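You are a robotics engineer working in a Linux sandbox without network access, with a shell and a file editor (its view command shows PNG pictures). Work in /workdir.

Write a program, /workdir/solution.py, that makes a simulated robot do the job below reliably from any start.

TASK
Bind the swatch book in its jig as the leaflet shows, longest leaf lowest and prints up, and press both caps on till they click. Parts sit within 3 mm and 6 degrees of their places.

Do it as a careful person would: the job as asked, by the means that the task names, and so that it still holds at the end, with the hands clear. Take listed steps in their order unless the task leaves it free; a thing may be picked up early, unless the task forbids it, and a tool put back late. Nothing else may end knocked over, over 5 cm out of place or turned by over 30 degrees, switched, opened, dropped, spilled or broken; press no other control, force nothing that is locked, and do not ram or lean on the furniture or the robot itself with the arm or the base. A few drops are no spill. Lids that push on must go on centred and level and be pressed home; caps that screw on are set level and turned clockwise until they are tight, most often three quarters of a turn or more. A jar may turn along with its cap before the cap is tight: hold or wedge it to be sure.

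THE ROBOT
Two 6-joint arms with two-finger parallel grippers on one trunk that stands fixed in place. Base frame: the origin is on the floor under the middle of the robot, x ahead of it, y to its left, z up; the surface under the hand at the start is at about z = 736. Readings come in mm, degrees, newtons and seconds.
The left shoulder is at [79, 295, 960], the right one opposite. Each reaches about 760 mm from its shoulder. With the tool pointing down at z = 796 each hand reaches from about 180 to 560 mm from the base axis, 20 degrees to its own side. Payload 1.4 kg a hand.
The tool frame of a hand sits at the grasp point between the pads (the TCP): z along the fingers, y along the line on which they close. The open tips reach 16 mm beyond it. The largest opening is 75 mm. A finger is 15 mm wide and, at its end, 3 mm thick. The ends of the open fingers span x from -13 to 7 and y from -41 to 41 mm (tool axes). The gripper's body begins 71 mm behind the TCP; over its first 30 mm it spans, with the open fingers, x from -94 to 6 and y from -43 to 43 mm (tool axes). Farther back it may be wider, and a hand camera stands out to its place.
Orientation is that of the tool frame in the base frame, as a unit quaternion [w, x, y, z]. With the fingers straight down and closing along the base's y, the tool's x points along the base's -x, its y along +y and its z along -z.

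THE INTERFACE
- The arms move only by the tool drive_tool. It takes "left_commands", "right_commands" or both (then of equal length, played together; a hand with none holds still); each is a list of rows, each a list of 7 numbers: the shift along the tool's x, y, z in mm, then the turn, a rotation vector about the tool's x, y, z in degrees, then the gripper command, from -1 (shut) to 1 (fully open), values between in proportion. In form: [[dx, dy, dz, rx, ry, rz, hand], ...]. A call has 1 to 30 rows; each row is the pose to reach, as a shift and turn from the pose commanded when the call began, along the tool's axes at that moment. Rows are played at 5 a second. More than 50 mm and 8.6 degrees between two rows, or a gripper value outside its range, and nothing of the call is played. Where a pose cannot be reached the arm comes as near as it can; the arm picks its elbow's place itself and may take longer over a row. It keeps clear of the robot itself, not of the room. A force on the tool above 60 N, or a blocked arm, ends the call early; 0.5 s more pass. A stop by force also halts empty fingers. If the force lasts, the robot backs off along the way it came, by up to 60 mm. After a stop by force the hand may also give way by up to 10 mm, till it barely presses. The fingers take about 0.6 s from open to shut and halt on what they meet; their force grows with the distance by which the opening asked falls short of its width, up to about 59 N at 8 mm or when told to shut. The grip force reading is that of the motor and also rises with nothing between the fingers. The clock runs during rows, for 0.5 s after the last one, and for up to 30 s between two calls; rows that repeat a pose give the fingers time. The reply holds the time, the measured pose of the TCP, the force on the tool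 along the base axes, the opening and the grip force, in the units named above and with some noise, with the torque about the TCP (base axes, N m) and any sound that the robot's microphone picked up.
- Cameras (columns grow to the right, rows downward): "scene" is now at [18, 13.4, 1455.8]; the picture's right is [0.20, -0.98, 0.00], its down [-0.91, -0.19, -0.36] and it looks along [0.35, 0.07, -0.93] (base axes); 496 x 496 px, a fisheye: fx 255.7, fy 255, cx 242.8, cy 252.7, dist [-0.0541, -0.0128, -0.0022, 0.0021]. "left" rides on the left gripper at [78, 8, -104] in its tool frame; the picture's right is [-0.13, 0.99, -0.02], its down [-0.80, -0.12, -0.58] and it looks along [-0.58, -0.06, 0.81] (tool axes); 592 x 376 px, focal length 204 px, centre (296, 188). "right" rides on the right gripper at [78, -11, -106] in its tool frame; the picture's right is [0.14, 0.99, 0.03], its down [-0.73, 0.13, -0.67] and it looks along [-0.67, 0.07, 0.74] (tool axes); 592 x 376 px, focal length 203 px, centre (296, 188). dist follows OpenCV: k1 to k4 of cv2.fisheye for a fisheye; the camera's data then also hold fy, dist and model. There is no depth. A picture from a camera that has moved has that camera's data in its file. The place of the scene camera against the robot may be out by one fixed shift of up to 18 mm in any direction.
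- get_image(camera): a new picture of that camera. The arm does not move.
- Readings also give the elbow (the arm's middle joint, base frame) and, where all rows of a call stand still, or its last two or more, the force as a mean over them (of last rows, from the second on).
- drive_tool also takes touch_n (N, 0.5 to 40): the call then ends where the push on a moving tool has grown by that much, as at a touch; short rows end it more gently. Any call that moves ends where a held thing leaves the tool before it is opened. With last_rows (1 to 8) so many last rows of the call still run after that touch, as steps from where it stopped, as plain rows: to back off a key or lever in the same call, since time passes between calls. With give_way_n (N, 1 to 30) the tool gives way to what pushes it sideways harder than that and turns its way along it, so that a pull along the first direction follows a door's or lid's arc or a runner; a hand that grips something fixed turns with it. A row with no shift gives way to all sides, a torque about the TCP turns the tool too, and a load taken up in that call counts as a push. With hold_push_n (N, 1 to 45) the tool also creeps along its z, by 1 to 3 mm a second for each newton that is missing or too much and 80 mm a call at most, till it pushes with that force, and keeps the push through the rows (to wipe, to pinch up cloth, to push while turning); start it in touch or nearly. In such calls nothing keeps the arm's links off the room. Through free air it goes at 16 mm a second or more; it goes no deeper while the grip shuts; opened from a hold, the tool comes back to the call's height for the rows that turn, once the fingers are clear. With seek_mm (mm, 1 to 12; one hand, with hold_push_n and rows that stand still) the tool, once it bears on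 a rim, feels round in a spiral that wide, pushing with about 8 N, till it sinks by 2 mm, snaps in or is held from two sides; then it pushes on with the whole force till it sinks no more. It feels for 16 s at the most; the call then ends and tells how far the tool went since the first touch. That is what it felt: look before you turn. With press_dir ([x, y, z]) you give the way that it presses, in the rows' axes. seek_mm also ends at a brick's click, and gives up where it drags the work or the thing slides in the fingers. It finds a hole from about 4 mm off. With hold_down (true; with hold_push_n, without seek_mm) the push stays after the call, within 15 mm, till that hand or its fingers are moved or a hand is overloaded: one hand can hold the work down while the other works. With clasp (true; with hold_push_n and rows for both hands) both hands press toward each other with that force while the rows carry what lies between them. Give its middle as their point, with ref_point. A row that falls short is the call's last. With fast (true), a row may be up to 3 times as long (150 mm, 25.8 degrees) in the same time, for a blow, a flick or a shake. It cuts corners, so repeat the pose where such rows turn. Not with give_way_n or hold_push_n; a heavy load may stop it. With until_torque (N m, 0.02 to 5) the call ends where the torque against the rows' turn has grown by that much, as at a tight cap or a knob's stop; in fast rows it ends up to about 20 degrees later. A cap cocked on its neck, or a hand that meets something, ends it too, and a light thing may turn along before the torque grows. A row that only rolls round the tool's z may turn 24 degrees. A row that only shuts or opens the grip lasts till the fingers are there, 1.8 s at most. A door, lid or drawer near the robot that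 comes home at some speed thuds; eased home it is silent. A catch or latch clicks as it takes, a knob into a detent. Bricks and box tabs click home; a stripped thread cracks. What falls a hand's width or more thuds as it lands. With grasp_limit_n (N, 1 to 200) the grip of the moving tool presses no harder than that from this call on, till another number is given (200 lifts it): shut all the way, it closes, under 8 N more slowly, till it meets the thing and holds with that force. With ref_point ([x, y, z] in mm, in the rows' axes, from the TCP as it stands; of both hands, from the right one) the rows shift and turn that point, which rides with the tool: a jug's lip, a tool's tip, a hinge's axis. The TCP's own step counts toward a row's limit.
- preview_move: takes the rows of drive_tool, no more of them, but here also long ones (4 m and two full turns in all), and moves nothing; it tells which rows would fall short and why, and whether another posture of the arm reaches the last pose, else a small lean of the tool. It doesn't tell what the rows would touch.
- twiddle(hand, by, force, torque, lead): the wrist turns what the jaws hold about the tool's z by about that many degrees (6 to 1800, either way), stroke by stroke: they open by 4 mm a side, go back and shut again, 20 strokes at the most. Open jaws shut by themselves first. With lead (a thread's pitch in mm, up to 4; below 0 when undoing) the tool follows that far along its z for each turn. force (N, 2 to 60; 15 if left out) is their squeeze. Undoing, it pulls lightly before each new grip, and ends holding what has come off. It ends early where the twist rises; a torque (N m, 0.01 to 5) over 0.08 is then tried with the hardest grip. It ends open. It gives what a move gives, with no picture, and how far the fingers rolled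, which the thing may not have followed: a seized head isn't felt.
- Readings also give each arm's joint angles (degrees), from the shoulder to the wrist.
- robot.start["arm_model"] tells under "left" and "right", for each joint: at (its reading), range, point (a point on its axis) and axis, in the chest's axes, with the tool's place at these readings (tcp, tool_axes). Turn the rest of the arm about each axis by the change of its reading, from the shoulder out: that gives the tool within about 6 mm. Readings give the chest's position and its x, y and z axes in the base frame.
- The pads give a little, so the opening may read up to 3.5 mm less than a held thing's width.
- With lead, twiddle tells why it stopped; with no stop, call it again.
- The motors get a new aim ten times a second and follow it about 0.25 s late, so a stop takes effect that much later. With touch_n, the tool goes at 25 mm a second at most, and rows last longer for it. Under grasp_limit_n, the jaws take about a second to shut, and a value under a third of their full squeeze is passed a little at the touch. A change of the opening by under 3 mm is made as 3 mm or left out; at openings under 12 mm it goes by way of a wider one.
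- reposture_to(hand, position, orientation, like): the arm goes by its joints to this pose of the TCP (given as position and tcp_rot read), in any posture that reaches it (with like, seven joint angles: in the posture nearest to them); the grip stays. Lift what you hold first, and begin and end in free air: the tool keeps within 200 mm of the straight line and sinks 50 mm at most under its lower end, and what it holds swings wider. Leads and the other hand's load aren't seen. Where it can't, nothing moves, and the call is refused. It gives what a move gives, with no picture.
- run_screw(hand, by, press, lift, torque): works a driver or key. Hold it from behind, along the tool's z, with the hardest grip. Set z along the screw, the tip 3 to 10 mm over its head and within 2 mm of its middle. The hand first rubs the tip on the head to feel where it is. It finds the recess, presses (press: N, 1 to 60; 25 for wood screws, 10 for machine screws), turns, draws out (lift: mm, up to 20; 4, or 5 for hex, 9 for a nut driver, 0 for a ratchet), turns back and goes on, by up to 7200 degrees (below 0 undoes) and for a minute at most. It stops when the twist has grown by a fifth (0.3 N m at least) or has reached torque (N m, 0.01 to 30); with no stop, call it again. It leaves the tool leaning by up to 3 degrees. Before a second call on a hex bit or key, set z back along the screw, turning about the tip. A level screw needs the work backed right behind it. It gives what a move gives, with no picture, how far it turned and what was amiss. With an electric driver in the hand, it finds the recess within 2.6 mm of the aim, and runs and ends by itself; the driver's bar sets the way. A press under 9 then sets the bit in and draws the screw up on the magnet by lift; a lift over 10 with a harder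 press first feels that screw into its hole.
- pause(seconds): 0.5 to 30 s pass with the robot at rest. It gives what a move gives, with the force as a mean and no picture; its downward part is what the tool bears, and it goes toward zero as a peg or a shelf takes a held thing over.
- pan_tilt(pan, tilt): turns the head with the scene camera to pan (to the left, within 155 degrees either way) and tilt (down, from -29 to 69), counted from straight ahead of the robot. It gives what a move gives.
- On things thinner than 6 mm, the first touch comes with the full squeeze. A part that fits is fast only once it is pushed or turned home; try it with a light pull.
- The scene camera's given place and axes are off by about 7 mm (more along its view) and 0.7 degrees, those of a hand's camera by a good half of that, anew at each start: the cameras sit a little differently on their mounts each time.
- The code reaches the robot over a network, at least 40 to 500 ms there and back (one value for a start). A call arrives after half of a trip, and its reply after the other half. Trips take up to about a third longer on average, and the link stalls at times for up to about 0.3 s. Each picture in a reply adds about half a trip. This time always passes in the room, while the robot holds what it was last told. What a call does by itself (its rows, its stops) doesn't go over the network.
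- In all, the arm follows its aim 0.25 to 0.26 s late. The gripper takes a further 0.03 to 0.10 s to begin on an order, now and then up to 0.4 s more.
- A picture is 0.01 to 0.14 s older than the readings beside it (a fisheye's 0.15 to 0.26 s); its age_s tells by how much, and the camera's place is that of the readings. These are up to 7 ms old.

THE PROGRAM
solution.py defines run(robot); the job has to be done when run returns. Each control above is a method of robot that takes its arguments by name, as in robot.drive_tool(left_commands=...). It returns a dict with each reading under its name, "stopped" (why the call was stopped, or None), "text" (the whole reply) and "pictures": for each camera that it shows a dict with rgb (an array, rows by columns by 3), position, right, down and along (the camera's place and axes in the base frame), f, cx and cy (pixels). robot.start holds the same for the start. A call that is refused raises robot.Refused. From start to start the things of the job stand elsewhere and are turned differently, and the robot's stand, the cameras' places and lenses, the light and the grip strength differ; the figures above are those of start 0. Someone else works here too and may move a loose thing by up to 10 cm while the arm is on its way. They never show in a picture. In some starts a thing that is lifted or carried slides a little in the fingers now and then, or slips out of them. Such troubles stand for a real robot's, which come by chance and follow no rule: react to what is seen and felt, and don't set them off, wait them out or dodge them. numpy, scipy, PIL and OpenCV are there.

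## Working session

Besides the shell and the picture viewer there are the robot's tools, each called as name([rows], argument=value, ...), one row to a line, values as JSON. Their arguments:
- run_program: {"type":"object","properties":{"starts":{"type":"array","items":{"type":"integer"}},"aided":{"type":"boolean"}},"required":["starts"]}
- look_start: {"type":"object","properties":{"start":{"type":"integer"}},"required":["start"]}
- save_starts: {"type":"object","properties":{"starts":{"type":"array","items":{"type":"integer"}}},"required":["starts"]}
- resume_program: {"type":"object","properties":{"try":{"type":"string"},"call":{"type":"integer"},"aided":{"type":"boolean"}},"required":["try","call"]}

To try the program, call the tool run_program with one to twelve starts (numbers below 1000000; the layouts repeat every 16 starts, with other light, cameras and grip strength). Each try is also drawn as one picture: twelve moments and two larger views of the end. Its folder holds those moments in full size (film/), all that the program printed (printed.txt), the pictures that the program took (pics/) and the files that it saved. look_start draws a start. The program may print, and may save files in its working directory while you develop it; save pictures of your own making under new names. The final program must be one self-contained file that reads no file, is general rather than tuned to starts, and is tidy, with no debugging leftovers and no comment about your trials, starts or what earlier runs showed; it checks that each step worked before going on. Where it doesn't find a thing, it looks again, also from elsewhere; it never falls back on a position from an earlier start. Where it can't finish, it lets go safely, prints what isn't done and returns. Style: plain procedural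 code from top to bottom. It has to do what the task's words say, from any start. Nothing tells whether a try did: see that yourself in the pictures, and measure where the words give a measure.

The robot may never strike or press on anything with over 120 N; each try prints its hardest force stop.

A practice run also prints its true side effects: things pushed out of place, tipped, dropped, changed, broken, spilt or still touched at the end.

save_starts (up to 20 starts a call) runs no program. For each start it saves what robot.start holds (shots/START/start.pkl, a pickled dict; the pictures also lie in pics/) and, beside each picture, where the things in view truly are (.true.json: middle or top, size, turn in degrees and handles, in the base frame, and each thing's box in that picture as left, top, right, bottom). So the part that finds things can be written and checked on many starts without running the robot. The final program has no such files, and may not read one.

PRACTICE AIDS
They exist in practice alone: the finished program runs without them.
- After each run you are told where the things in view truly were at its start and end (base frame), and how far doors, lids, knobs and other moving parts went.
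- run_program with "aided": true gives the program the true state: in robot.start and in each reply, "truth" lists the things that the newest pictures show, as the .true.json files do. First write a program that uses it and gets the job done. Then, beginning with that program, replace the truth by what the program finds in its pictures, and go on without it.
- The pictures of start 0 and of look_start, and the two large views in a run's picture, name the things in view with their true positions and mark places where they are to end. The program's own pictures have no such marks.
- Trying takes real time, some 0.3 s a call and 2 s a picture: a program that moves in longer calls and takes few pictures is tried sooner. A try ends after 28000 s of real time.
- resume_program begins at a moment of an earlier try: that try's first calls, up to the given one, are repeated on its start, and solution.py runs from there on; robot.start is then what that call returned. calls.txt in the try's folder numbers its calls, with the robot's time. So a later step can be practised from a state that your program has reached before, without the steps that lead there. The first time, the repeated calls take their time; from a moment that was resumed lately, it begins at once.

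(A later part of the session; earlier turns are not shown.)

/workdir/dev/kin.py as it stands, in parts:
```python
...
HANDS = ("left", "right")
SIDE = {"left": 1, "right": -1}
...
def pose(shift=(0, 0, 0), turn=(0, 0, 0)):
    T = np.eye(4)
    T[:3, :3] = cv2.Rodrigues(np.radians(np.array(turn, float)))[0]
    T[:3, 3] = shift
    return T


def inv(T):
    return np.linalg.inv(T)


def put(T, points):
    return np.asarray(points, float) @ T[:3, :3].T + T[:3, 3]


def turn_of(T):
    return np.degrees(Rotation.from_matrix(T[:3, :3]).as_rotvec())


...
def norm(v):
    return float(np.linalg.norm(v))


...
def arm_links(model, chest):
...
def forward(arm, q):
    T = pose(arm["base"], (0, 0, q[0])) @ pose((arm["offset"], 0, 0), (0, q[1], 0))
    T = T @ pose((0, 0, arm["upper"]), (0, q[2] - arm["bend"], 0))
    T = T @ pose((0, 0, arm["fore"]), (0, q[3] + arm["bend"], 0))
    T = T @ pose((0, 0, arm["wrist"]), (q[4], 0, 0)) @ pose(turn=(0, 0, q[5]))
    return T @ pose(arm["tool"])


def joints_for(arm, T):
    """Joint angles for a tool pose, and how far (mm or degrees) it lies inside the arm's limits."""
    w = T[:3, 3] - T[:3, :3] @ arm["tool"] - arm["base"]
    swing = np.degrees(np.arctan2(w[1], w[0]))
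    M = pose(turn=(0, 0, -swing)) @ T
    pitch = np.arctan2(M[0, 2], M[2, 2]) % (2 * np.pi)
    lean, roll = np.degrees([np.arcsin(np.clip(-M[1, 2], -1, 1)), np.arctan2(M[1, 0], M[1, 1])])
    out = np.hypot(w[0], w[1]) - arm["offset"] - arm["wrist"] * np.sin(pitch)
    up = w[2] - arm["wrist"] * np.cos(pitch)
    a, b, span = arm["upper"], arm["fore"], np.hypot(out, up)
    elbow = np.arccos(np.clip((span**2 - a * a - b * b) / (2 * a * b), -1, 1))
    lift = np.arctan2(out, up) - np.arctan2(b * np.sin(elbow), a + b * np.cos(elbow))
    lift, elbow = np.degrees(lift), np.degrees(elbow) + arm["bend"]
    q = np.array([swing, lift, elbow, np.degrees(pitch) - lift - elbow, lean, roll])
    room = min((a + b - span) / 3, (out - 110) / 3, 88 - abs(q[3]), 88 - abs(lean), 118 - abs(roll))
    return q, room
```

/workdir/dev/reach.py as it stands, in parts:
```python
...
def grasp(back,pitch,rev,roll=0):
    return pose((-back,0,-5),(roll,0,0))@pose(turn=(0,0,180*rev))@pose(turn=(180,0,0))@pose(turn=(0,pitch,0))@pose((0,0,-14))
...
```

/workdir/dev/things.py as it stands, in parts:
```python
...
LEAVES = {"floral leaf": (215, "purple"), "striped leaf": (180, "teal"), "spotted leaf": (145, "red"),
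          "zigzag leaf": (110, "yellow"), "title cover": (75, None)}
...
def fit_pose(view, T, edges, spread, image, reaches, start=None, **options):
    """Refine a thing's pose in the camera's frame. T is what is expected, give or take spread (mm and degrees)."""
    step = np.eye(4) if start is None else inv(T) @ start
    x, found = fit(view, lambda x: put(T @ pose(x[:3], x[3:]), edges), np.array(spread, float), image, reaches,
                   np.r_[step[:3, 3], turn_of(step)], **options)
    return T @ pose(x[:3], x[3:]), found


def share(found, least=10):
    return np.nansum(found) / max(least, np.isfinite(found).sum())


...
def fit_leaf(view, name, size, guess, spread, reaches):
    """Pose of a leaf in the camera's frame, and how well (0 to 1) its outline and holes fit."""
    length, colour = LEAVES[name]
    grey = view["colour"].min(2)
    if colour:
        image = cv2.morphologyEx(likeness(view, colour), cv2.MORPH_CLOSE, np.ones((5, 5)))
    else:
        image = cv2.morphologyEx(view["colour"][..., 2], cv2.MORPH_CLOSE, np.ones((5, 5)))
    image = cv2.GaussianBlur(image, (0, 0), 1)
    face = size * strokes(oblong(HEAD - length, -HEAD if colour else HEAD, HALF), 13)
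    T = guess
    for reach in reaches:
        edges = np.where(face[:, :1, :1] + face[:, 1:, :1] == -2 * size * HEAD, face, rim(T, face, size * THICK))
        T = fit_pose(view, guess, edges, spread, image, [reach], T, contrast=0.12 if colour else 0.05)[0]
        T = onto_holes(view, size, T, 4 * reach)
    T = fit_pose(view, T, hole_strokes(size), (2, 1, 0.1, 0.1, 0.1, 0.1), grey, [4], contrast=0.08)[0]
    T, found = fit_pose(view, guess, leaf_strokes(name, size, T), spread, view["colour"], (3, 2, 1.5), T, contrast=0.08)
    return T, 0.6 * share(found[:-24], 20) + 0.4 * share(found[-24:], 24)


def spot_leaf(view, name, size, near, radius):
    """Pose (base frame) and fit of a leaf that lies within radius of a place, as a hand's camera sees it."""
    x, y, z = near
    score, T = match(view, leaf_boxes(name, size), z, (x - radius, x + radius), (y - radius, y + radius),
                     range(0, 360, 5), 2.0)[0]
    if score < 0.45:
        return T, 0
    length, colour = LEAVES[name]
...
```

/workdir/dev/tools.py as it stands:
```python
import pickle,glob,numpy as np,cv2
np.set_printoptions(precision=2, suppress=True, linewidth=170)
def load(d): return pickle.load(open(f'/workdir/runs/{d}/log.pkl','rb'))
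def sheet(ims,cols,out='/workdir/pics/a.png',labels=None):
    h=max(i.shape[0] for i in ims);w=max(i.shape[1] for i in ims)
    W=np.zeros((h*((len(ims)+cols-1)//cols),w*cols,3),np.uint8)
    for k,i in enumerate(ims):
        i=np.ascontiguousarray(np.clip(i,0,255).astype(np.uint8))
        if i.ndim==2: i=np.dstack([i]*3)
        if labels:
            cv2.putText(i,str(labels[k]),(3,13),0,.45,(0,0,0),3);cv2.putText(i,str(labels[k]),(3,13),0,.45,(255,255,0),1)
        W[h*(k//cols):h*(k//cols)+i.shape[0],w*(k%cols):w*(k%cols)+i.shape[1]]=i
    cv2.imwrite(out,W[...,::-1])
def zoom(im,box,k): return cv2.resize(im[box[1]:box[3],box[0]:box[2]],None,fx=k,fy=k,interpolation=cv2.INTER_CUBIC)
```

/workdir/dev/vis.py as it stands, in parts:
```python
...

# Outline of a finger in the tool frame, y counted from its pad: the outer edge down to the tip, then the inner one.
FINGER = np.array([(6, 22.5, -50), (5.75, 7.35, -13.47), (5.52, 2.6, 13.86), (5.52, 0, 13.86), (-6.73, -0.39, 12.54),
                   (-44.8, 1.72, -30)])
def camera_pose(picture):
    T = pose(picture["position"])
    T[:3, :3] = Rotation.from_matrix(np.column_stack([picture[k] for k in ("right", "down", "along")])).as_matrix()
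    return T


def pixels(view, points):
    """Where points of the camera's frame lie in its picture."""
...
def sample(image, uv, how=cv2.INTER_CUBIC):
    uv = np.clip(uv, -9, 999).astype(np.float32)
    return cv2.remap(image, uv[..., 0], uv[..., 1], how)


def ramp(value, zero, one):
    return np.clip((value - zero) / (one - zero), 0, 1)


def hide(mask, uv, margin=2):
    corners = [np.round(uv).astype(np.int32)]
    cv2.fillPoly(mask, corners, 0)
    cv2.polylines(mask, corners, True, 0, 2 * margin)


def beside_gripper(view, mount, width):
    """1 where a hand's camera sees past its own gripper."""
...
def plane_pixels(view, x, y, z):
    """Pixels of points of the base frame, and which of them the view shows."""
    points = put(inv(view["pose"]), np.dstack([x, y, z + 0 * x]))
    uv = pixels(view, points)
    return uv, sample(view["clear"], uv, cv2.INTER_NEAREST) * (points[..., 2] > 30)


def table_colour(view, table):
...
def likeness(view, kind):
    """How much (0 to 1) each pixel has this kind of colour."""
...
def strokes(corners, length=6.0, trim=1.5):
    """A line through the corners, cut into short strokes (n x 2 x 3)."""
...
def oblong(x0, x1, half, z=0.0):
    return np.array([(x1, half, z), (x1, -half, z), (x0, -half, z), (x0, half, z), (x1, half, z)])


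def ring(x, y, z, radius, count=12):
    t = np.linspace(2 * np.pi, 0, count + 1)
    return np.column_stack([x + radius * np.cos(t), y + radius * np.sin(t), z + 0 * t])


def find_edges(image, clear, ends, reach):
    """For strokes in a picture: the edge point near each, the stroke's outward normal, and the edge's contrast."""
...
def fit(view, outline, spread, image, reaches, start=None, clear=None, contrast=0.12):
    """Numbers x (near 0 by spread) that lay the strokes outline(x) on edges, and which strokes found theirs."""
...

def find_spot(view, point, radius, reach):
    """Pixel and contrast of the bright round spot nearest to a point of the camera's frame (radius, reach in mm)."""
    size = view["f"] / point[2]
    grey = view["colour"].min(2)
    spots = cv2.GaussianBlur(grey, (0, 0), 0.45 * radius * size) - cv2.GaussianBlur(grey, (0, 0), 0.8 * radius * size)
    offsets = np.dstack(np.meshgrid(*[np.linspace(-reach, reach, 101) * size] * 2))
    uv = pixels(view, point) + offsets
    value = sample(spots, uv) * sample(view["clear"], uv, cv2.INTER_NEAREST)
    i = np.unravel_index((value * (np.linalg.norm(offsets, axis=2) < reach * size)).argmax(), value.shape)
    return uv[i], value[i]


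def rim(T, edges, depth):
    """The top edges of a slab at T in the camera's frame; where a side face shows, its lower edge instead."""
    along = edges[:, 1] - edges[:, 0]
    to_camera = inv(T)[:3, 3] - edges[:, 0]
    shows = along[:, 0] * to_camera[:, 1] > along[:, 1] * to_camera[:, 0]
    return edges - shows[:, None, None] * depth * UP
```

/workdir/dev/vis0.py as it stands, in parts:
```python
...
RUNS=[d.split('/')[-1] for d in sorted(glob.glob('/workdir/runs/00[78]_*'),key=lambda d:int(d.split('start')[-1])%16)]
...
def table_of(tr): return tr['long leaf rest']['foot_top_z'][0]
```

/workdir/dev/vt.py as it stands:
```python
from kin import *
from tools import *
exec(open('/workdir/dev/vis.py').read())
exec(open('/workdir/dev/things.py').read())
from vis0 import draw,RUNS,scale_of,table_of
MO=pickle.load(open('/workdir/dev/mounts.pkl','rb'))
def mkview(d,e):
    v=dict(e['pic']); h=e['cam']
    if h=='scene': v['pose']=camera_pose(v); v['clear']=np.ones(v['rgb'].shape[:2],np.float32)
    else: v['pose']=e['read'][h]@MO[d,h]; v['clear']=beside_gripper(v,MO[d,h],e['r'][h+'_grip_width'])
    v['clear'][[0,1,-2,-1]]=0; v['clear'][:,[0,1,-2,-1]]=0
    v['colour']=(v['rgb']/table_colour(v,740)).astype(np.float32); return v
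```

View /workdir/pics/a.png

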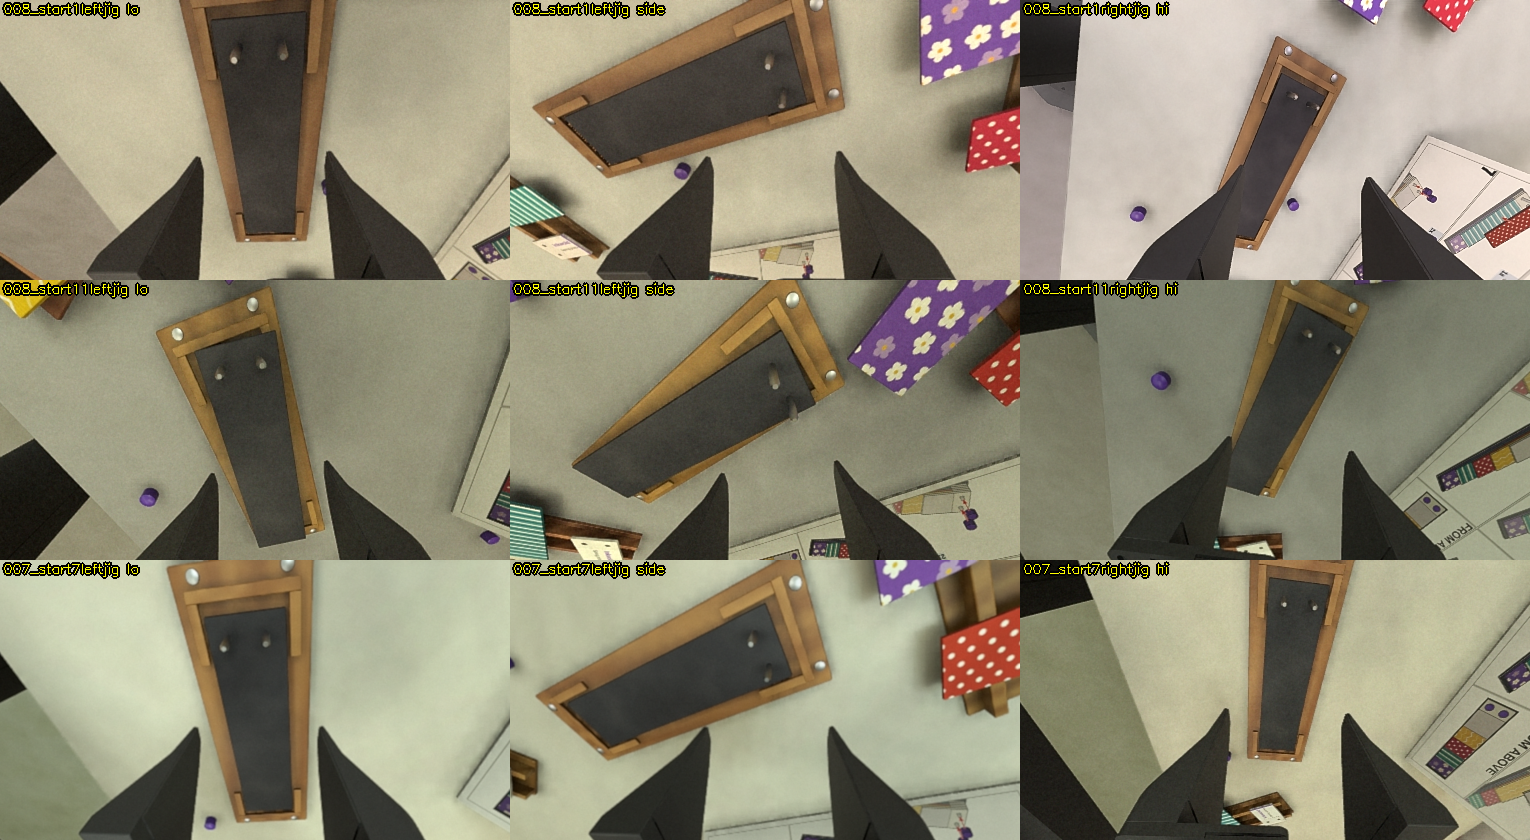

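```bash
cd /workdir/dev && python3 - <<'E'
from vt import *
I=[];L=[]
for d in RUNS:
    D=load(d); v=mkview(d,D['log'][0]); tb=table_of(D['truth'])
    y,x=np.meshgrid(np.arange(600,-600,-3.),np.arange(800,80,-3.))
    uv,seen=plane_pixels(v,x,y,tb); im=np.ascontiguousarray((sample(v['colour'],uv)*170).clip(0,255).astype(np.uint8))
    for yy in(100,300): cv2.circle(im,(yy,247),int(486/3),(0,255,0),1)
    I.append(im);L.append(d[9:])
sheet(I,4,labels=L)
E
```

```text
(no output)
```

View /workdir/pics/a.png

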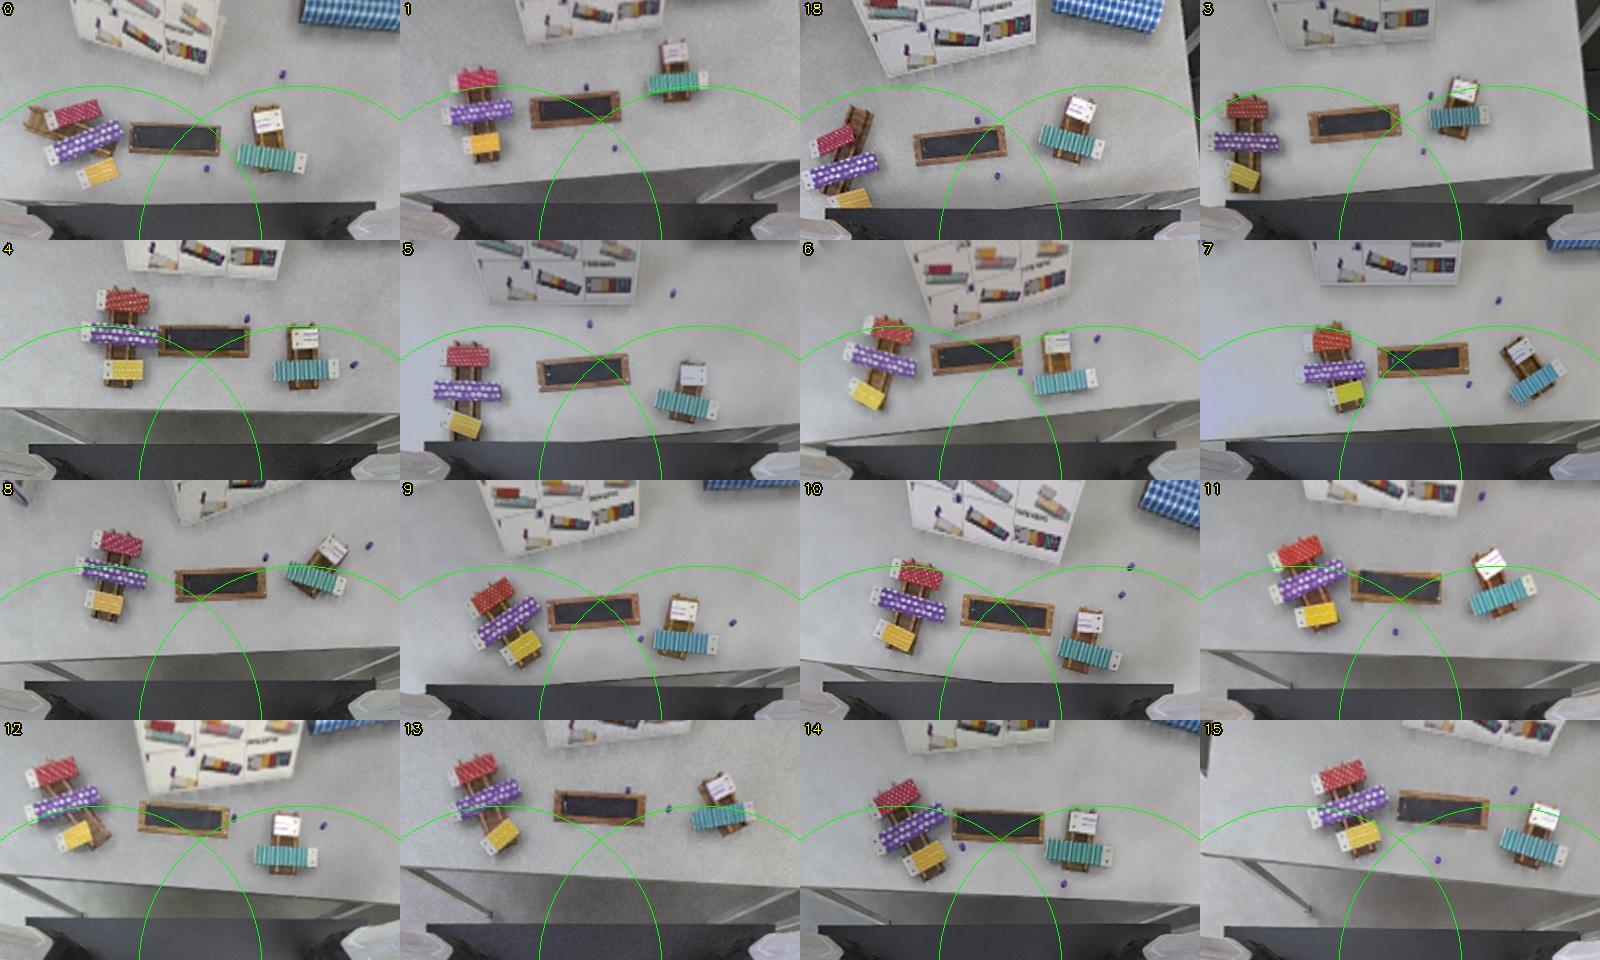

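```bash
cd /workdir/dev && cat cal_jig2.py; ls /tmp/*.pkl; python3 cal_jig3.py | head -17
```

```text
from vt import *
V=pickle.load(open('/tmp/jv.pkl','rb'))
B0=strokes(oblong(-137.5,137.5,46),8,3); C0=strokes(oblong(-112.5,112.5,30),8,3)
def model(w,G,r,x):
    T=w['T']@pose(x[:3],x[3:]); s=w['s']+r[3]/100
    C=T@pose((r[0],r[1],(G[7] if w['s']>1.015 else 0)+G[6]*s),(0,0,r[2]))
    return np.concatenate([put(T,w['B']*[G[0]/137.5,G[1]/46,1]),put(C,w['C']*s*[1,G[2]/30,1])]),put(C,np.array([[G[3],G[4],G[5]],[G[3],-G[4],G[5]]])*s),T,C
G=np.array([137.5,46,30,98,15,30,4,4]); R={d:np.zeros(4) for d in RUNS}
for w in V:
    w['x']=np.zeros(6); w['B']=rim(w['T'],B0,6); c=rim(w['T'],C0,4); w['C']=c[c[:,0,2]==0]
    if w['ok']<.6:
        v=w['v']; x,ok=fit(v,lambda x:put(w['T']@pose(x[:3],x[3:]),w['B']),np.array([20,20,20,5,5,5.]),cv2.GaussianBlur(likeness(v,'wood'),(0,0),1),(14,8,4,2)); w['T']=w['T']@pose(x[:3],x[3:])
        if w['e']['tag']=='jig hi' and w['e']['cam']=='left':
            x,ok=fit(v,lambda x:model(w,G,np.r_[x,0],np.zeros(6))[0][len(w['B']):],np.array([9,9,9.]),cv2.GaussianBlur(likeness(v,'dark'),(0,0),1),(14,8,4,2)); R[w['d']][:3]=x
def res(w,G,r,x):
    E,P,_,_=model(w,G,r,x); p,n,g=w['m']
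    return np.r_[((pixels(w['v'],E).mean(1)-p)*n).sum(1)*(g>.1),((pixels(w['v'],P)-w['sp'])*w['sw'][:,None]).ravel()]
for it in range(12):
    N=8+4*16+6*len(V); H=np.eye(N)*1e-4; g=np.zeros(N); al=[]
    for i,w in enumerate(V):
        r=R[w['d']]; E,P,_,_=model(w,G,r,w['x']); v=w['v']
        w['m']=find_edges(v['colour'],v['clear'],pixels(v,E),4 if it<4 else 2)
        sp=[find_spot(v,p,1.5,5 if it<4 else 2.5) for p in P]; w['sp']=np.array([a for a,b in sp]); w['sc']=np.array([b for a,b in sp]); w['sw']=(w['sc']>.01)*1.
        z=np.r_[G,r,w['x']]; f=lambda z:res(w,z[:8],z[8:12],z[12:]); f0=f(z); J=np.array([(f(z+1e-3*e)-f0)/1e-3 for e in np.eye(18)]).T
        W=1/(1+(f0/(1.5 if it<5 else .4))**2); k=RUNS.index(w['d']); ix=np.r_[0:8,8+4*k+np.arange(4),72+6*i+np.arange(6)]
        H[np.ix_(ix,ix)]+=J.T@(W[:,None]*J); g[ix]+=J.T@(W*f0); al.append(f0); w['f']=f0
    for k,d in enumerate(RUNS): H[8+4*k+3,8+4*k+3]+=10; g[8+4*k+3]+=10*R[d][3]
    dz=-np.linalg.solve(H,g); G=G+dz[:8]
    for k,d in enumerate(RUNS): R[d]+=dz[8+4*k:][:4]
    for i,w in enumerate(V): w['x']+=dz[72+6*i:][:6]
a=np.concatenate([f[:-4] for f in al]); b=np.concatenate([f[-4:] for f in al])
print(G,np.percentile(abs(a[a!=0]),[50,90]),np.percentile(abs(b[b!=0]),[50,90,97]),np.percentile([w['sc'] for w in V],[5,10,50]))
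for d in RUNS:
    print(d[9:],R[d],end=' | ')
    for w in V:
        if w['d']==d:
            _,_,T,C=model(w,G,R[d],w['x']); w['Tb']=T; w['Tc']=C; w['true']=w['W']@pose((0,0,w['hc']))@inv(C)@inv(MO[d,w['e']['cam']]); rd=w['e']['read'][w['e']['cam']]
            if w['e']['cam']=='left': print(np.round(np.r_[(w['true']-rd)[:3,3],turn_of(w['true']@inv(rd))],1).tolist(),end=' ')
    print()
pickle.dump(V,open('/tmp/jv2.pkl','wb'))
/tmp/jv.pkl
/tmp/jv2.pkl
/tmp/lv.pkl
screws [126.5   29.84   3.98] [0.29 0.22 0.14] 41
0 1.078 [102.61   0.02  42.02   0.34] gap/s 27.26 h 5.4
7 0.934 [87.63 -0.05 30.94  1.28] gap/s 27.43 h -0.8
9 1.004 [95.96  0.08 34.45  0.31] gap/s 27.35 h 0.3
11 1.057 [93.69 -7.54 40.59  0.29] gap/s 26.79 h 4.7
15 1.071 [112.5   13.54  40.93   0.83] gap/s 26.32 h 4.5
a [ 0.  0.  0. -0.  0.  0.]
paused [ 0.05  0.05 -0.16 -0.02  0.01  0.  ]
dither [ 1.24 -0.11  0.55 -0.12  0.2   0.24]
dither [1.51 0.23 0.49 0.01 0.13 0.27]
j0 4 [-0.34  0.59  0.6   0.14 -0.03  0.04]
j0 0 [ 2.03 -0.29  0.4   0.06  0.09  0.38]
j0 -2 [ 0.1  -0.33  0.34 -0.23  0.15  0.46]
j0 0 [ 0.52  0.79  0.37 -0.15  0.15  0.06]
j1 4 [ 0.42 -0.24  1.34 -0.1  -0.1   0.06]
j1 0 [ 0.44  0.29  0.14 -0.02 -0.12  0.04]
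j1 -2 [ 0.68  1.07 -0.05 -0.02  0.15  0.03]
```

```bash
cd /workdir/dev && python3 - <<'E'
s=open('kin.py').read()
s=s.replace('''def joints_for(arm, T):
    """Joint angles for a tool pose, and how far (mm or degrees) it lies inside the arm's limits."""''','''def joints_for(arm, T, error=0):
    """Joint readings for a tool pose, and how far (about degrees) it lies inside the arm's limits."""''')
s=s.replace("lean, roll])\n    room = min((a + b - span) / 3, (out - 110) / 3, 88 - abs(q[3]), 88 - abs(lean), 118 - abs(roll))","lean, roll]) - error\n    room = min((a + b - span) / 3, (out - 110) / 3, 88 - abs(q[3]), 88 - abs(q[4]), 118 - abs(q[5]))")
open('kin.py','w').write(s)
s=open('vis.py').read()
a=s.index('    for reach in reaches:\n        point'); b=s.index('def find_spot')
s=s[:a]+'''    for reach in reaches:
        point, normal, strength = find_edges(image, clear, pixels(view, outline(x)), reach)
        slack = 0.1 + 0.15 * reach
        gaps, *nudged = [((pixels(view, outline(x + step)).mean(1) - point) * normal).sum(1)
                         for step in [0, *np.diag(spread) / 1000]]
        slope, step = (np.array(nudged) - gaps).T * 1000, np.zeros(len(x))
        for width in (6 * slack, 3 * slack, 1.5 * slack, 1.5 * slack):
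            weight = ramp(strength, contrast / 2, 2 * contrast) / np.hypot(1, (gaps + slope @ step) / width) / slack
            pull = slope.T * weight**2
            step = -np.linalg.solve(pull @ slope + np.eye(len(x)), pull @ gaps + x / spread)
        x, gaps = x + step * spread, gaps + slope @ step
    seen = sample(clear, pixels(view, outline(x)), cv2.INTER_NEAREST).min(1) > 0
    return x, np.where(seen, (abs(gaps) < 2 * slack) & (strength > contrast), np.nan)


'''+s[b:]
s+='''

def fit_mount(views, mount):
    """Where a hand's camera truly sits on the tool, from the outline of the open fingers in its pictures."""
    edges = np.concatenate([strokes(FINGER[:3], 8, 2), strokes(FINGER[2:4], 8, 0.4), strokes(FINGER[3:5], 4, 2),
                            strokes(FINGER[4:], 8, 3)]) + [0, OPEN / 2, 0]
    edges = np.concatenate([edges[:, ::-1], edges * [1, -1, 1]])
    darkness = -np.mean([view["colour"].mean(2) for view in views], 0)
    x, found = fit(views[0], lambda x: put(inv(pose(x[:3]) @ mount @ pose(turn=x[3:])), edges),
                   np.array([3, 2, 4, 0.3, 0.3, 0.3]), darkness, (14, 8, 4, 3, 2, 2), clear=np.ones_like(darkness))
    return pose(x[:3]) @ mount @ pose(turn=x[3:]), np.mean(found)
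'''
s=s.replace("# Outline of a finger","OPEN = 75.0\n# Outline of a finger")
open('vis.py','w').write(s)
E
cat > move.py <<'E'
# ---------------------------------------------------------------- moving and looking

TRAIL = np.array([0.5, 1.4, 0.6, 0.8, 1.0, 0.9])  # degrees by which friction keeps each joint behind its command


class Setback(Exception):
    """A step did not work."""


def read(arm, reply):
    T = pose(reply[arm["hand"] + "_position"])
    T[:3, :3] = Rotation.from_quat(np.roll(reply[arm["hand"] + "_tcp_rot"], -1)).as_matrix()
    arm.update(joints=joints_for(arm, T)[0], width=reply[arm["hand"] + "_grip_width"],
               force=np.array(reply[arm["hand"] + "_wrist_force"]))


def new_arm(robot, hand):
    arm = arm_links(robot.start["arm_model"][hand], robot.start["chest position"])
    arm.update(robot=robot, hand=hand, error=np.zeros(6), trail=np.array([-TRAIL, TRAIL]), opening=OPEN)
    read(arm, robot.start)
    mount = inv(forward(arm, arm["joints"])) @ camera_pose(robot.start["pictures"][hand])
    arm.update(aim=arm["joints"], given_mount=mount, mount=mount)
    return arm


def tool(arm):
    return forward(arm, arm["joints"] + arm["error"])


def room(arm, T):
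    return joints_for(arm, T, arm["error"])[1]


def play(arm, aims, hold=0, pace=1.0, **options):
    """Command the joints through these angles, in as many rows as that takes."""
    rows = [arm["aim"]]
    for aim in aims:
        step = inv(forward(arm, rows[-1])) @ forward(arm, aim)
        count = int(max(norm(step[:3, 3]) / 42, norm(turn_of(step)) / 7.5) / pace) + 1
        rows += list(np.linspace(rows[-1], aim, count + 1)[1:])
    rows = rows[1:] + rows[-1:] * hold
    while rows:
        steps = [inv(forward(arm, arm["aim"])) @ forward(arm, q) for q in rows[:30]]
        commands = [np.r_[D[:3, 3], turn_of(D), 2 * arm["opening"] / OPEN - 1].tolist() for D in steps]
        reply = arm["robot"].drive_tool(**{arm["hand"] + "_commands": commands}, **options)
        read(arm, reply)
        arm["aim"], rows = (arm["joints"], []) if reply["stopped"] else (rows[:30][-1], rows[30:])
    return reply


def follow(arm, path, hold=0, **options):
    """Bring the joints through these readings, each commanded ahead by as much as it trails."""
    aims, last = [], arm["joints"]
    for q in path:
        onward = np.clip((q - last) / 0.04, -1, 1)
        aims.append(q + arm["trail"].mean(0) + onward * np.ptp(arm["trail"], axis=0) / 2)
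        last = q
    reply = play(arm, aims, hold, **options)
    if hold >= 3 and not reply["stopped"]:
        for side, sign in enumerate((-1, 1)):
            trail = np.clip(arm["aim"] - arm["joints"], sign * TRAIL - 1, sign * TRAIL + 1)
            arm["trail"][side] = np.where(onward == sign, trail, arm["trail"][side])
    return reply


def between(A, B, part):
    T = A @ pose(turn=part * turn_of(inv(A) @ B))
    T[:3, 3] += part * (B - A)[:3, 3]
    return T


def move(arm, T, hold=0, **options):
    """Move the tool on a straight line."""
    now = tool(arm)
    count = int(max(norm((T - now)[:3, 3]) / 12, norm(turn_of(inv(now) @ T)) / 4)) + 1
    parts = [0.1 / count, *np.linspace(0, 1, count + 1)[1:]]
    return follow(arm, [joints_for(arm, between(now, T, part), arm["error"])[0] for part in parts], hold, **options)


def nudge(arm, T, point):
    """A small step. Where the big joints would hardly move, the wrist alone brings a point of the tool to its place."""
    q = joints_for(arm, T, arm["error"])[0]
    q[:3] = np.where(abs(q - arm["joints"])[:3] < 0.25, arm["joints"][:3], q[:3])

    def miss(wrist):
        reached = forward(arm, np.r_[q[:3], wrist] + arm["error"])
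        return np.r_[(put(reached, point) - put(T, point))[:2], turn_of(reached @ inv(T)) * [0.3, 0.3, 2]]

    q[3:] = least_squares(miss, q[3:]).x
    return follow(arm, [q], 5)


def look(arm, table):
    view = dict(arm["robot"].get_image(camera=arm["hand"])["pictures"][arm["hand"]])
    arm["joints"] = joints_for(arm, camera_pose(view) @ inv(arm["given_mount"]))[0]
    view.update(joints=arm["joints"], pose=tool(arm) @ arm["mount"],
                clear=beside_gripper(view, arm["mount"], arm["width"]))
    return balanced(view, table)


def balanced(view, table):
    view["clear"] = np.pad(view["clear"][2:-2, 2:-2], 2)
    view["colour"] = (view["rgb"] / table_colour(view, table)).astype(np.float32)
    return view
E
cat >> things.py <<'E'


# The jig's frame lies in the middle of its board's upper face, x toward the posts.
BOARD_X, BOARD_Y, BOARD_THICK, SCREW = 133.4, 45.5, 6.0, (126.5, 29.85, 0.5)
JIG_BOXES = [("dark", -105, 105, -27, 27, 1), ("dark", -138, 138, -46, 46, -0.7), ("wood", -138, 138, 33, 46, 0.5),
             ("wood", -138, 138, -46, -33, 0.5), ("wood", 122, 138, -46, 46, 0.25), ("wood", -138, -122, -46, 46, 0.25)]


def fit_jig(view, guess, spread, reaches=(), clear=None):
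    """Pose of the jig in the camera's frame, from its board's outline and screws, and how well it fits."""
    edges = rim(guess, strokes(oblong(-BOARD_X, BOARD_X, BOARD_Y), 8, 3), BOARD_THICK)
    T = guess
    if reaches:
        wood = cv2.GaussianBlur(likeness(view, "wood"), (0, 0), 1)
        T = fit_pose(view, guess, edges, spread, wood, reaches, clear=clear)[0]
    screws = [strokes(ring(x * SCREW[0], y * SCREW[1], SCREW[2], 4), trim=0) for x in (1, -1) for y in (1, -1)]
    edges = np.concatenate([edges] + [screw for screw in screws if put(T, screw[0, 0])[2] < 260])
    T, found = fit_pose(view, guess, edges, spread, view["colour"], (3, 2, 1.5), T, clear=clear)
    return T, share(found, 20)
E
cat > dbg.py <<'E'
import pickle
np.set_printoptions(precision=2, suppress=True, linewidth=170)
LOG=[]; TRUTH={}; TAG=['']
class Spy:
    def __init__(s,robot): s.r=robot; s.start=robot.start; s.Refused=robot.Refused; s.n=0; s.note(robot.start)
    def note(s,r):
        for t in r.get('truth',[]): TRUTH[t['name'].replace(' swatch','') if t['name']!='post cap' else ('cap',*t['centre'][:2])]=t
    def __getattr__(s,k):
        def f(**kw):
            r=getattr(s.r,k)(**kw); s.n+=1; s.note(r); s.last=r
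            ex=[l for l in r['text'].split('\n') if not l.startswith(('time','left_','right_','chest','head pan'))]
            if k!='get_image' and (r['stopped'] or ex): print('  #%d'%s.n,k,r['stopped'],ex)
            return r
        return f
_look=look
def look(arm,table,*a):
    v=_look(arm,table,*a); LOG.append(dict({k:x for k,x in v.items() if k not in('colour','clear')},tag=TAG[0],hand=arm['hand'],mount=arm['mount'],width=arm['width'],table=table,n=arm['robot'].n)); v['log']=LOG[-1]; return v
def dump(**kw): pickle.dump(dict(log=LOG,truth=TRUTH,**kw),open('log.pkl','wb')); print(' '*3000)
E
cat > exp2.py <<'E'
def down(p,hd): return pose(p,(0,0,hd))@pose(turn=(180,0,0))
def go(arm,T,hold=0):
    q,r=joints_for(arm,T,arm['error']); assert r>0
    return follow(arm,np.linspace(arm['joints'],q,int(abs(q-arm['joints']).max()/5)+2)[1:],hold)
def grasp(back,pitch,rev,roll=0,deep=5):
    return pose((-back,0,-deep),(roll,0,0))@pose(turn=(0,0,180*rev))@pose(turn=(180,0,0))@pose(turn=(0,pitch,0))@pose((0,0,-14))
def viewpose(arm,P,d,hd,pitch=12):
    az=np.arctan2(P[1]-arm['base'][1],P[0]-arm['base'][0]); ax=np.array([np.sin(az),-np.cos(az),0])
    for l in range(0,60,2):
        T=pose(P,ax*l)@down((0,0,0),hd)@pose((0,0,-d))@pose(turn=(0,pitch,0))@pose(-arm['mount'][:3,3])
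        if room(arm,T)>2: return T
def run(robot):
    robot=Spy(robot); arms=[new_arm(robot,h) for h in HANDS]; arm=arms[0]
    for a in arms: go(a,down([200,500*SIDE[a['hand']],960],180+55*SIDE[a['hand']]))
    robot.pan_tilt(pan=0,tilt=60); robot.get_image(camera='scene')
    b=TRUTH['back cover']; tb=TRUTH['long leaf rest']['foot_top_z'][0]; s=(b['size'][0]+TRUTH['floral leaf']['size'][0]+TRUTH['striped leaf']['size'][0])/620
    J=pose((*b['centre'][:2],tb+6),(0,0,b['yaw']+180)); V=[]
    try:
        for hd,d,x in((200,200,60),(150,170,96),(90,220,110),(70,140,96)):
            go(arm,viewpose(arm,put(J,[x,0,34]),d+20,hd),4); TAG[0]='jig'; v=look(arm,tb); V.append(v)
            v['jig'],q=fit_jig(v,inv(v['pose'])@J,(20,20,20,5,5,5),(20,14,8,4,2)); print('jig',q)
        arm['mount'],q=fit_mount(V,arm['given_mount']); print('mount',q,(arm['mount']-arm['given_mount'])[:3,3])
        def res(x):
            return np.array([np.r_[put(D,[96,0,0])-[96,0,0],turn_of(D)] for D in [inv(J)@forward(arm,v['joints']+x)@arm['mount']@v['jig'] for v in V]])
        arm['error']=least_squares(lambda x:np.r_[(res(x)/[1,1,1,.3,.3,.3]).ravel(),x/3],np.zeros(6)).x; print(arm['error'],res(arm['error']))
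        v=V[-1]; tips=[]
        for y in(14,-14):
            uv,c=find_spot(v,put(v['jig'],[96*s,y*s,34*s]),1.5,5); C=inv(v['jig']); r=C[:3,:3]@np.r_[(uv-[295.5,187.5])/v['f'],1]; tips.append(C[:3,3]+r*(34*s-C[2,3])/r[2]); print(c,tips[-1])
        P=pose(np.mean(tips,0)); top=5
        for name,back,pitch,rev,force in(('floral leaf',40,15,0,20),('spotted leaf',40,0,0,30),('zigzag leaf',35,25,1,200)):
            t=TRUTH[name]; L=pose(t['centre'],(0,0,t['yaw']+180))@pose((t['size'][0]/2-13*s,0,2)); G=grasp(back,pitch,rev); TAG[0]=name
            go(arm,pose((0,0,60))@L@G,4)
            for h in (14,14,0):
                v=look(arm,tb); A,q=fit_leaf(v,name,s,inv(v['pose'])@L,(10,10,10,1,1,4),(8,4,3)); D=inv(L)@v['pose']@A; L=L@D; print(name,q,D[:3,3],turn_of(D))
                T=pose((0,0,h))@L@G; move(arm,T,4); D=inv(T)@tool(arm); print(' off',D[:3,3],turn_of(D))
            look(arm,tb)
            arm['opening']=0; r=play(arm,[arm['aim']],6,grasp_limit_n=force); print('grip',arm['width'],54*s,r['left_finger_force'])
            H=inv(arm['mount'])@inv(G)
            def held(v):
                A,q=fit_leaf(v,name,s,H,(4,2,3,2,4,1),(4,3)); D=G@arm['mount']@A; print(' held %.2f'%q,D[:3,3],turn_of(D),arm['width'],arm['force']); v['log']['held']=A; return A
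            H=held(look(arm,tb)); move(arm,pose((0,0,55))@tool(arm)); H=held(look(arm,tb))
            go(arm,J@P@pose((0,0,35))@inv(arm['mount']@H))
            Jw=J
            for h in (12,4,4,4,4,-7,top+7.5-P[2,3]):
                T=Jw@P@pose((0,0,h+4*s if h>-10 else h))@inv(arm['mount']@H)
                if norm((T-tool(arm))[:3,3])<4: nudge(arm,T,(arm['mount']@H)[:3,3])
                else: move(arm,T,4)
                v=look(arm,tb); H=held(v); clear=v['clear'].copy(); hide(clear,pixels(v,put(H,s*oblong(13-LEAVES[name][0],13,27,-2))),4)
                A,q=fit_jig(v,inv(v['pose'])@Jw,(4,4,4,.5,.5,.7),(6,3),clear); Jw=v['pose']@A; D=inv(A@P)@H; v['log']['posts']=A@P
                print('h',h,'#',robot.n,'jig %.2f'%q,'rel',D[:3,3],turn_of(D))
            arm['opening']=OPEN; play(arm,[arm['aim']],2); look(arm,tb); move(arm,pose((0,0,70))@tool(arm)); look(arm,tb); top+=4*s
            print(TRUTH[name],TRUTH['back cover'],arm['trail'])
    finally: dump(s=s)
E
cat > ../build.sh <<'E'
#!/bin/bash
cd /workdir/dev; python3 - "$@" <<'P'
import sys
open('/workdir/solution.py','w').write('\n\n\n'.join(open(f+'.py').read().strip('\n') for f in ['kin','vis','things','move']+sys.argv[1:])+'\n')
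P
python3 -m py_compile /workdir/solution.py
E
chmod +x ../build.sh; ../build.sh dbg exp2
```

```text
(no output)
```

run_program(starts=[1], aided=true)

```text
start 1: the program crashed; ended at 8 s after 4 calls; force stops 0; side effects: none; picture: runs/009_start1/film.png
truly, at the start (base frame, mm): floral swatch leaf middle [445.0, 367.0, 772.0], turned -82.0 degrees; striped swatch leaf middle [531.0, -214.0, 771.0], turned 94.0 degrees; spotted swatch leaf middle [536.0, 379.0, 772.0], turned -82.0 degrees; zigzag swatch leaf middle [354.0, 354.0, 772.0], turned -82.0 degrees; title cover middle [616.0, -205.0, 771.0], turned 96.0 degrees; post cap middle [529.0, 51.0, 755.0], turned 79.0 degrees; post cap middle [348.0, -33.0, 755.0], turned -95.0 degrees; long leaf rest middle [445.0, 367.0, 759.0], turned -82.0 degrees; short leaf rest middle [574.0, -211.0, 759.0], turned -86.0 degrees
truly, at the end (base frame, mm): floral swatch leaf middle [445.0, 367.0, 772.0], turned -82.0 degrees; striped swatch leaf middle [531.0, -214.0, 771.0], turned 94.0 degrees; spotted swatch leaf middle [536.0, 379.0, 772.0], turned -82.0 degrees; zigzag swatch leaf middle [354.0, 354.0, 772.0], turned -82.0 degrees; title cover middle [616.0, -205.0, 771.0], turned 96.0 degrees; post cap middle [529.0, 51.0, 755.0], turned 79.0 degrees; post cap middle [348.0, -33.0, 755.0], turned -95.0 degrees; long leaf rest middle [445.0, 367.0, 759.0], turned -82.0 degrees
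  #1 drive_tool None ["left joints allow a turn about the tool's z of: [120.0, -120.0]"]
  #2 drive_tool None ["right joints allow a turn about the tool's z of: [120.0, -120.0]"]
Traceback (most recent call last):
  File "solution.py", line 550, in run
    b=TRUTH['back cover']; tb=TRUTH['long leaf rest']['foot_top_z'][0]; s=(b['size'][0]+TRUTH['floral leaf']['size'][0]+TRUTH['striped leaf']['size'][0])/620
      ~~~~~^^^^^^^^^^^^^^
KeyError: 'back cover'
```

```bash
cd /workdir/dev && sed -i "s/robot.get_image(camera='scene')/robot.get_image(camera='scene'); go(arm,down([330,120,950],150)); look(arm,740)/" exp2.py && sed -i "s/'head pan'))/'head pan','left joints allow','right joints allow'))/" dbg.py && ../build.sh dbg exp2
```

```text
(no output)
```

run_program(starts=[1], aided=true)

```text
start 1: the program ran to its end; ended at 150 s after 107 calls; force stops 0; side effects: none; picture: runs/010_start1/film.png
truly, at the start (base frame, mm): floral swatch leaf middle [445.0, 367.0, 772.0], turned -82.0 degrees; striped swatch leaf middle [531.0, -214.0, 771.0], turned 94.0 degrees; spotted swatch leaf middle [536.0, 379.0, 772.0], turned -82.0 degrees; zigzag swatch leaf middle [354.0, 354.0, 772.0], turned -82.0 degrees; title cover middle [616.0, -205.0, 771.0], turned 96.0 degrees; post cap middle [529.0, 51.0, 755.0], turned 79.0 degrees; post cap middle [348.0, -33.0, 755.0], turned -95.0 degrees; long leaf rest middle [445.0, 367.0, 759.0], turned -82.0 degrees; short leaf rest middle [574.0, -211.0, 759.0], turned -86.0 degrees
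truly, at the end (base frame, mm): floral swatch leaf middle [463.0, 86.0, 761.0], turned -86.0 degrees; striped swatch leaf middle [531.0, -214.0, 771.0], turned 94.0 degrees; spotted swatch leaf middle [467.0, 126.0, 779.0], turned -82.0 degrees; zigzag swatch leaf middle [466.0, 136.0, 784.0], turned -78.0 degrees; title cover middle [616.0, -205.0, 771.0], turned 96.0 degrees; post cap middle [529.0, 51.0, 755.0], turned 79.0 degrees; back cover middle [466.0, 84.0, 770.0], turned -85.0 degrees; long leaf rest middle [453.0, 369.0, 759.0], turned -83.0 degrees; leaflet middle [778.0, 40.0, 876.0], turned -82.0 degrees; short leaf rest middle [574.0, -211.0, 759.0], turned -86.0 degrees
```

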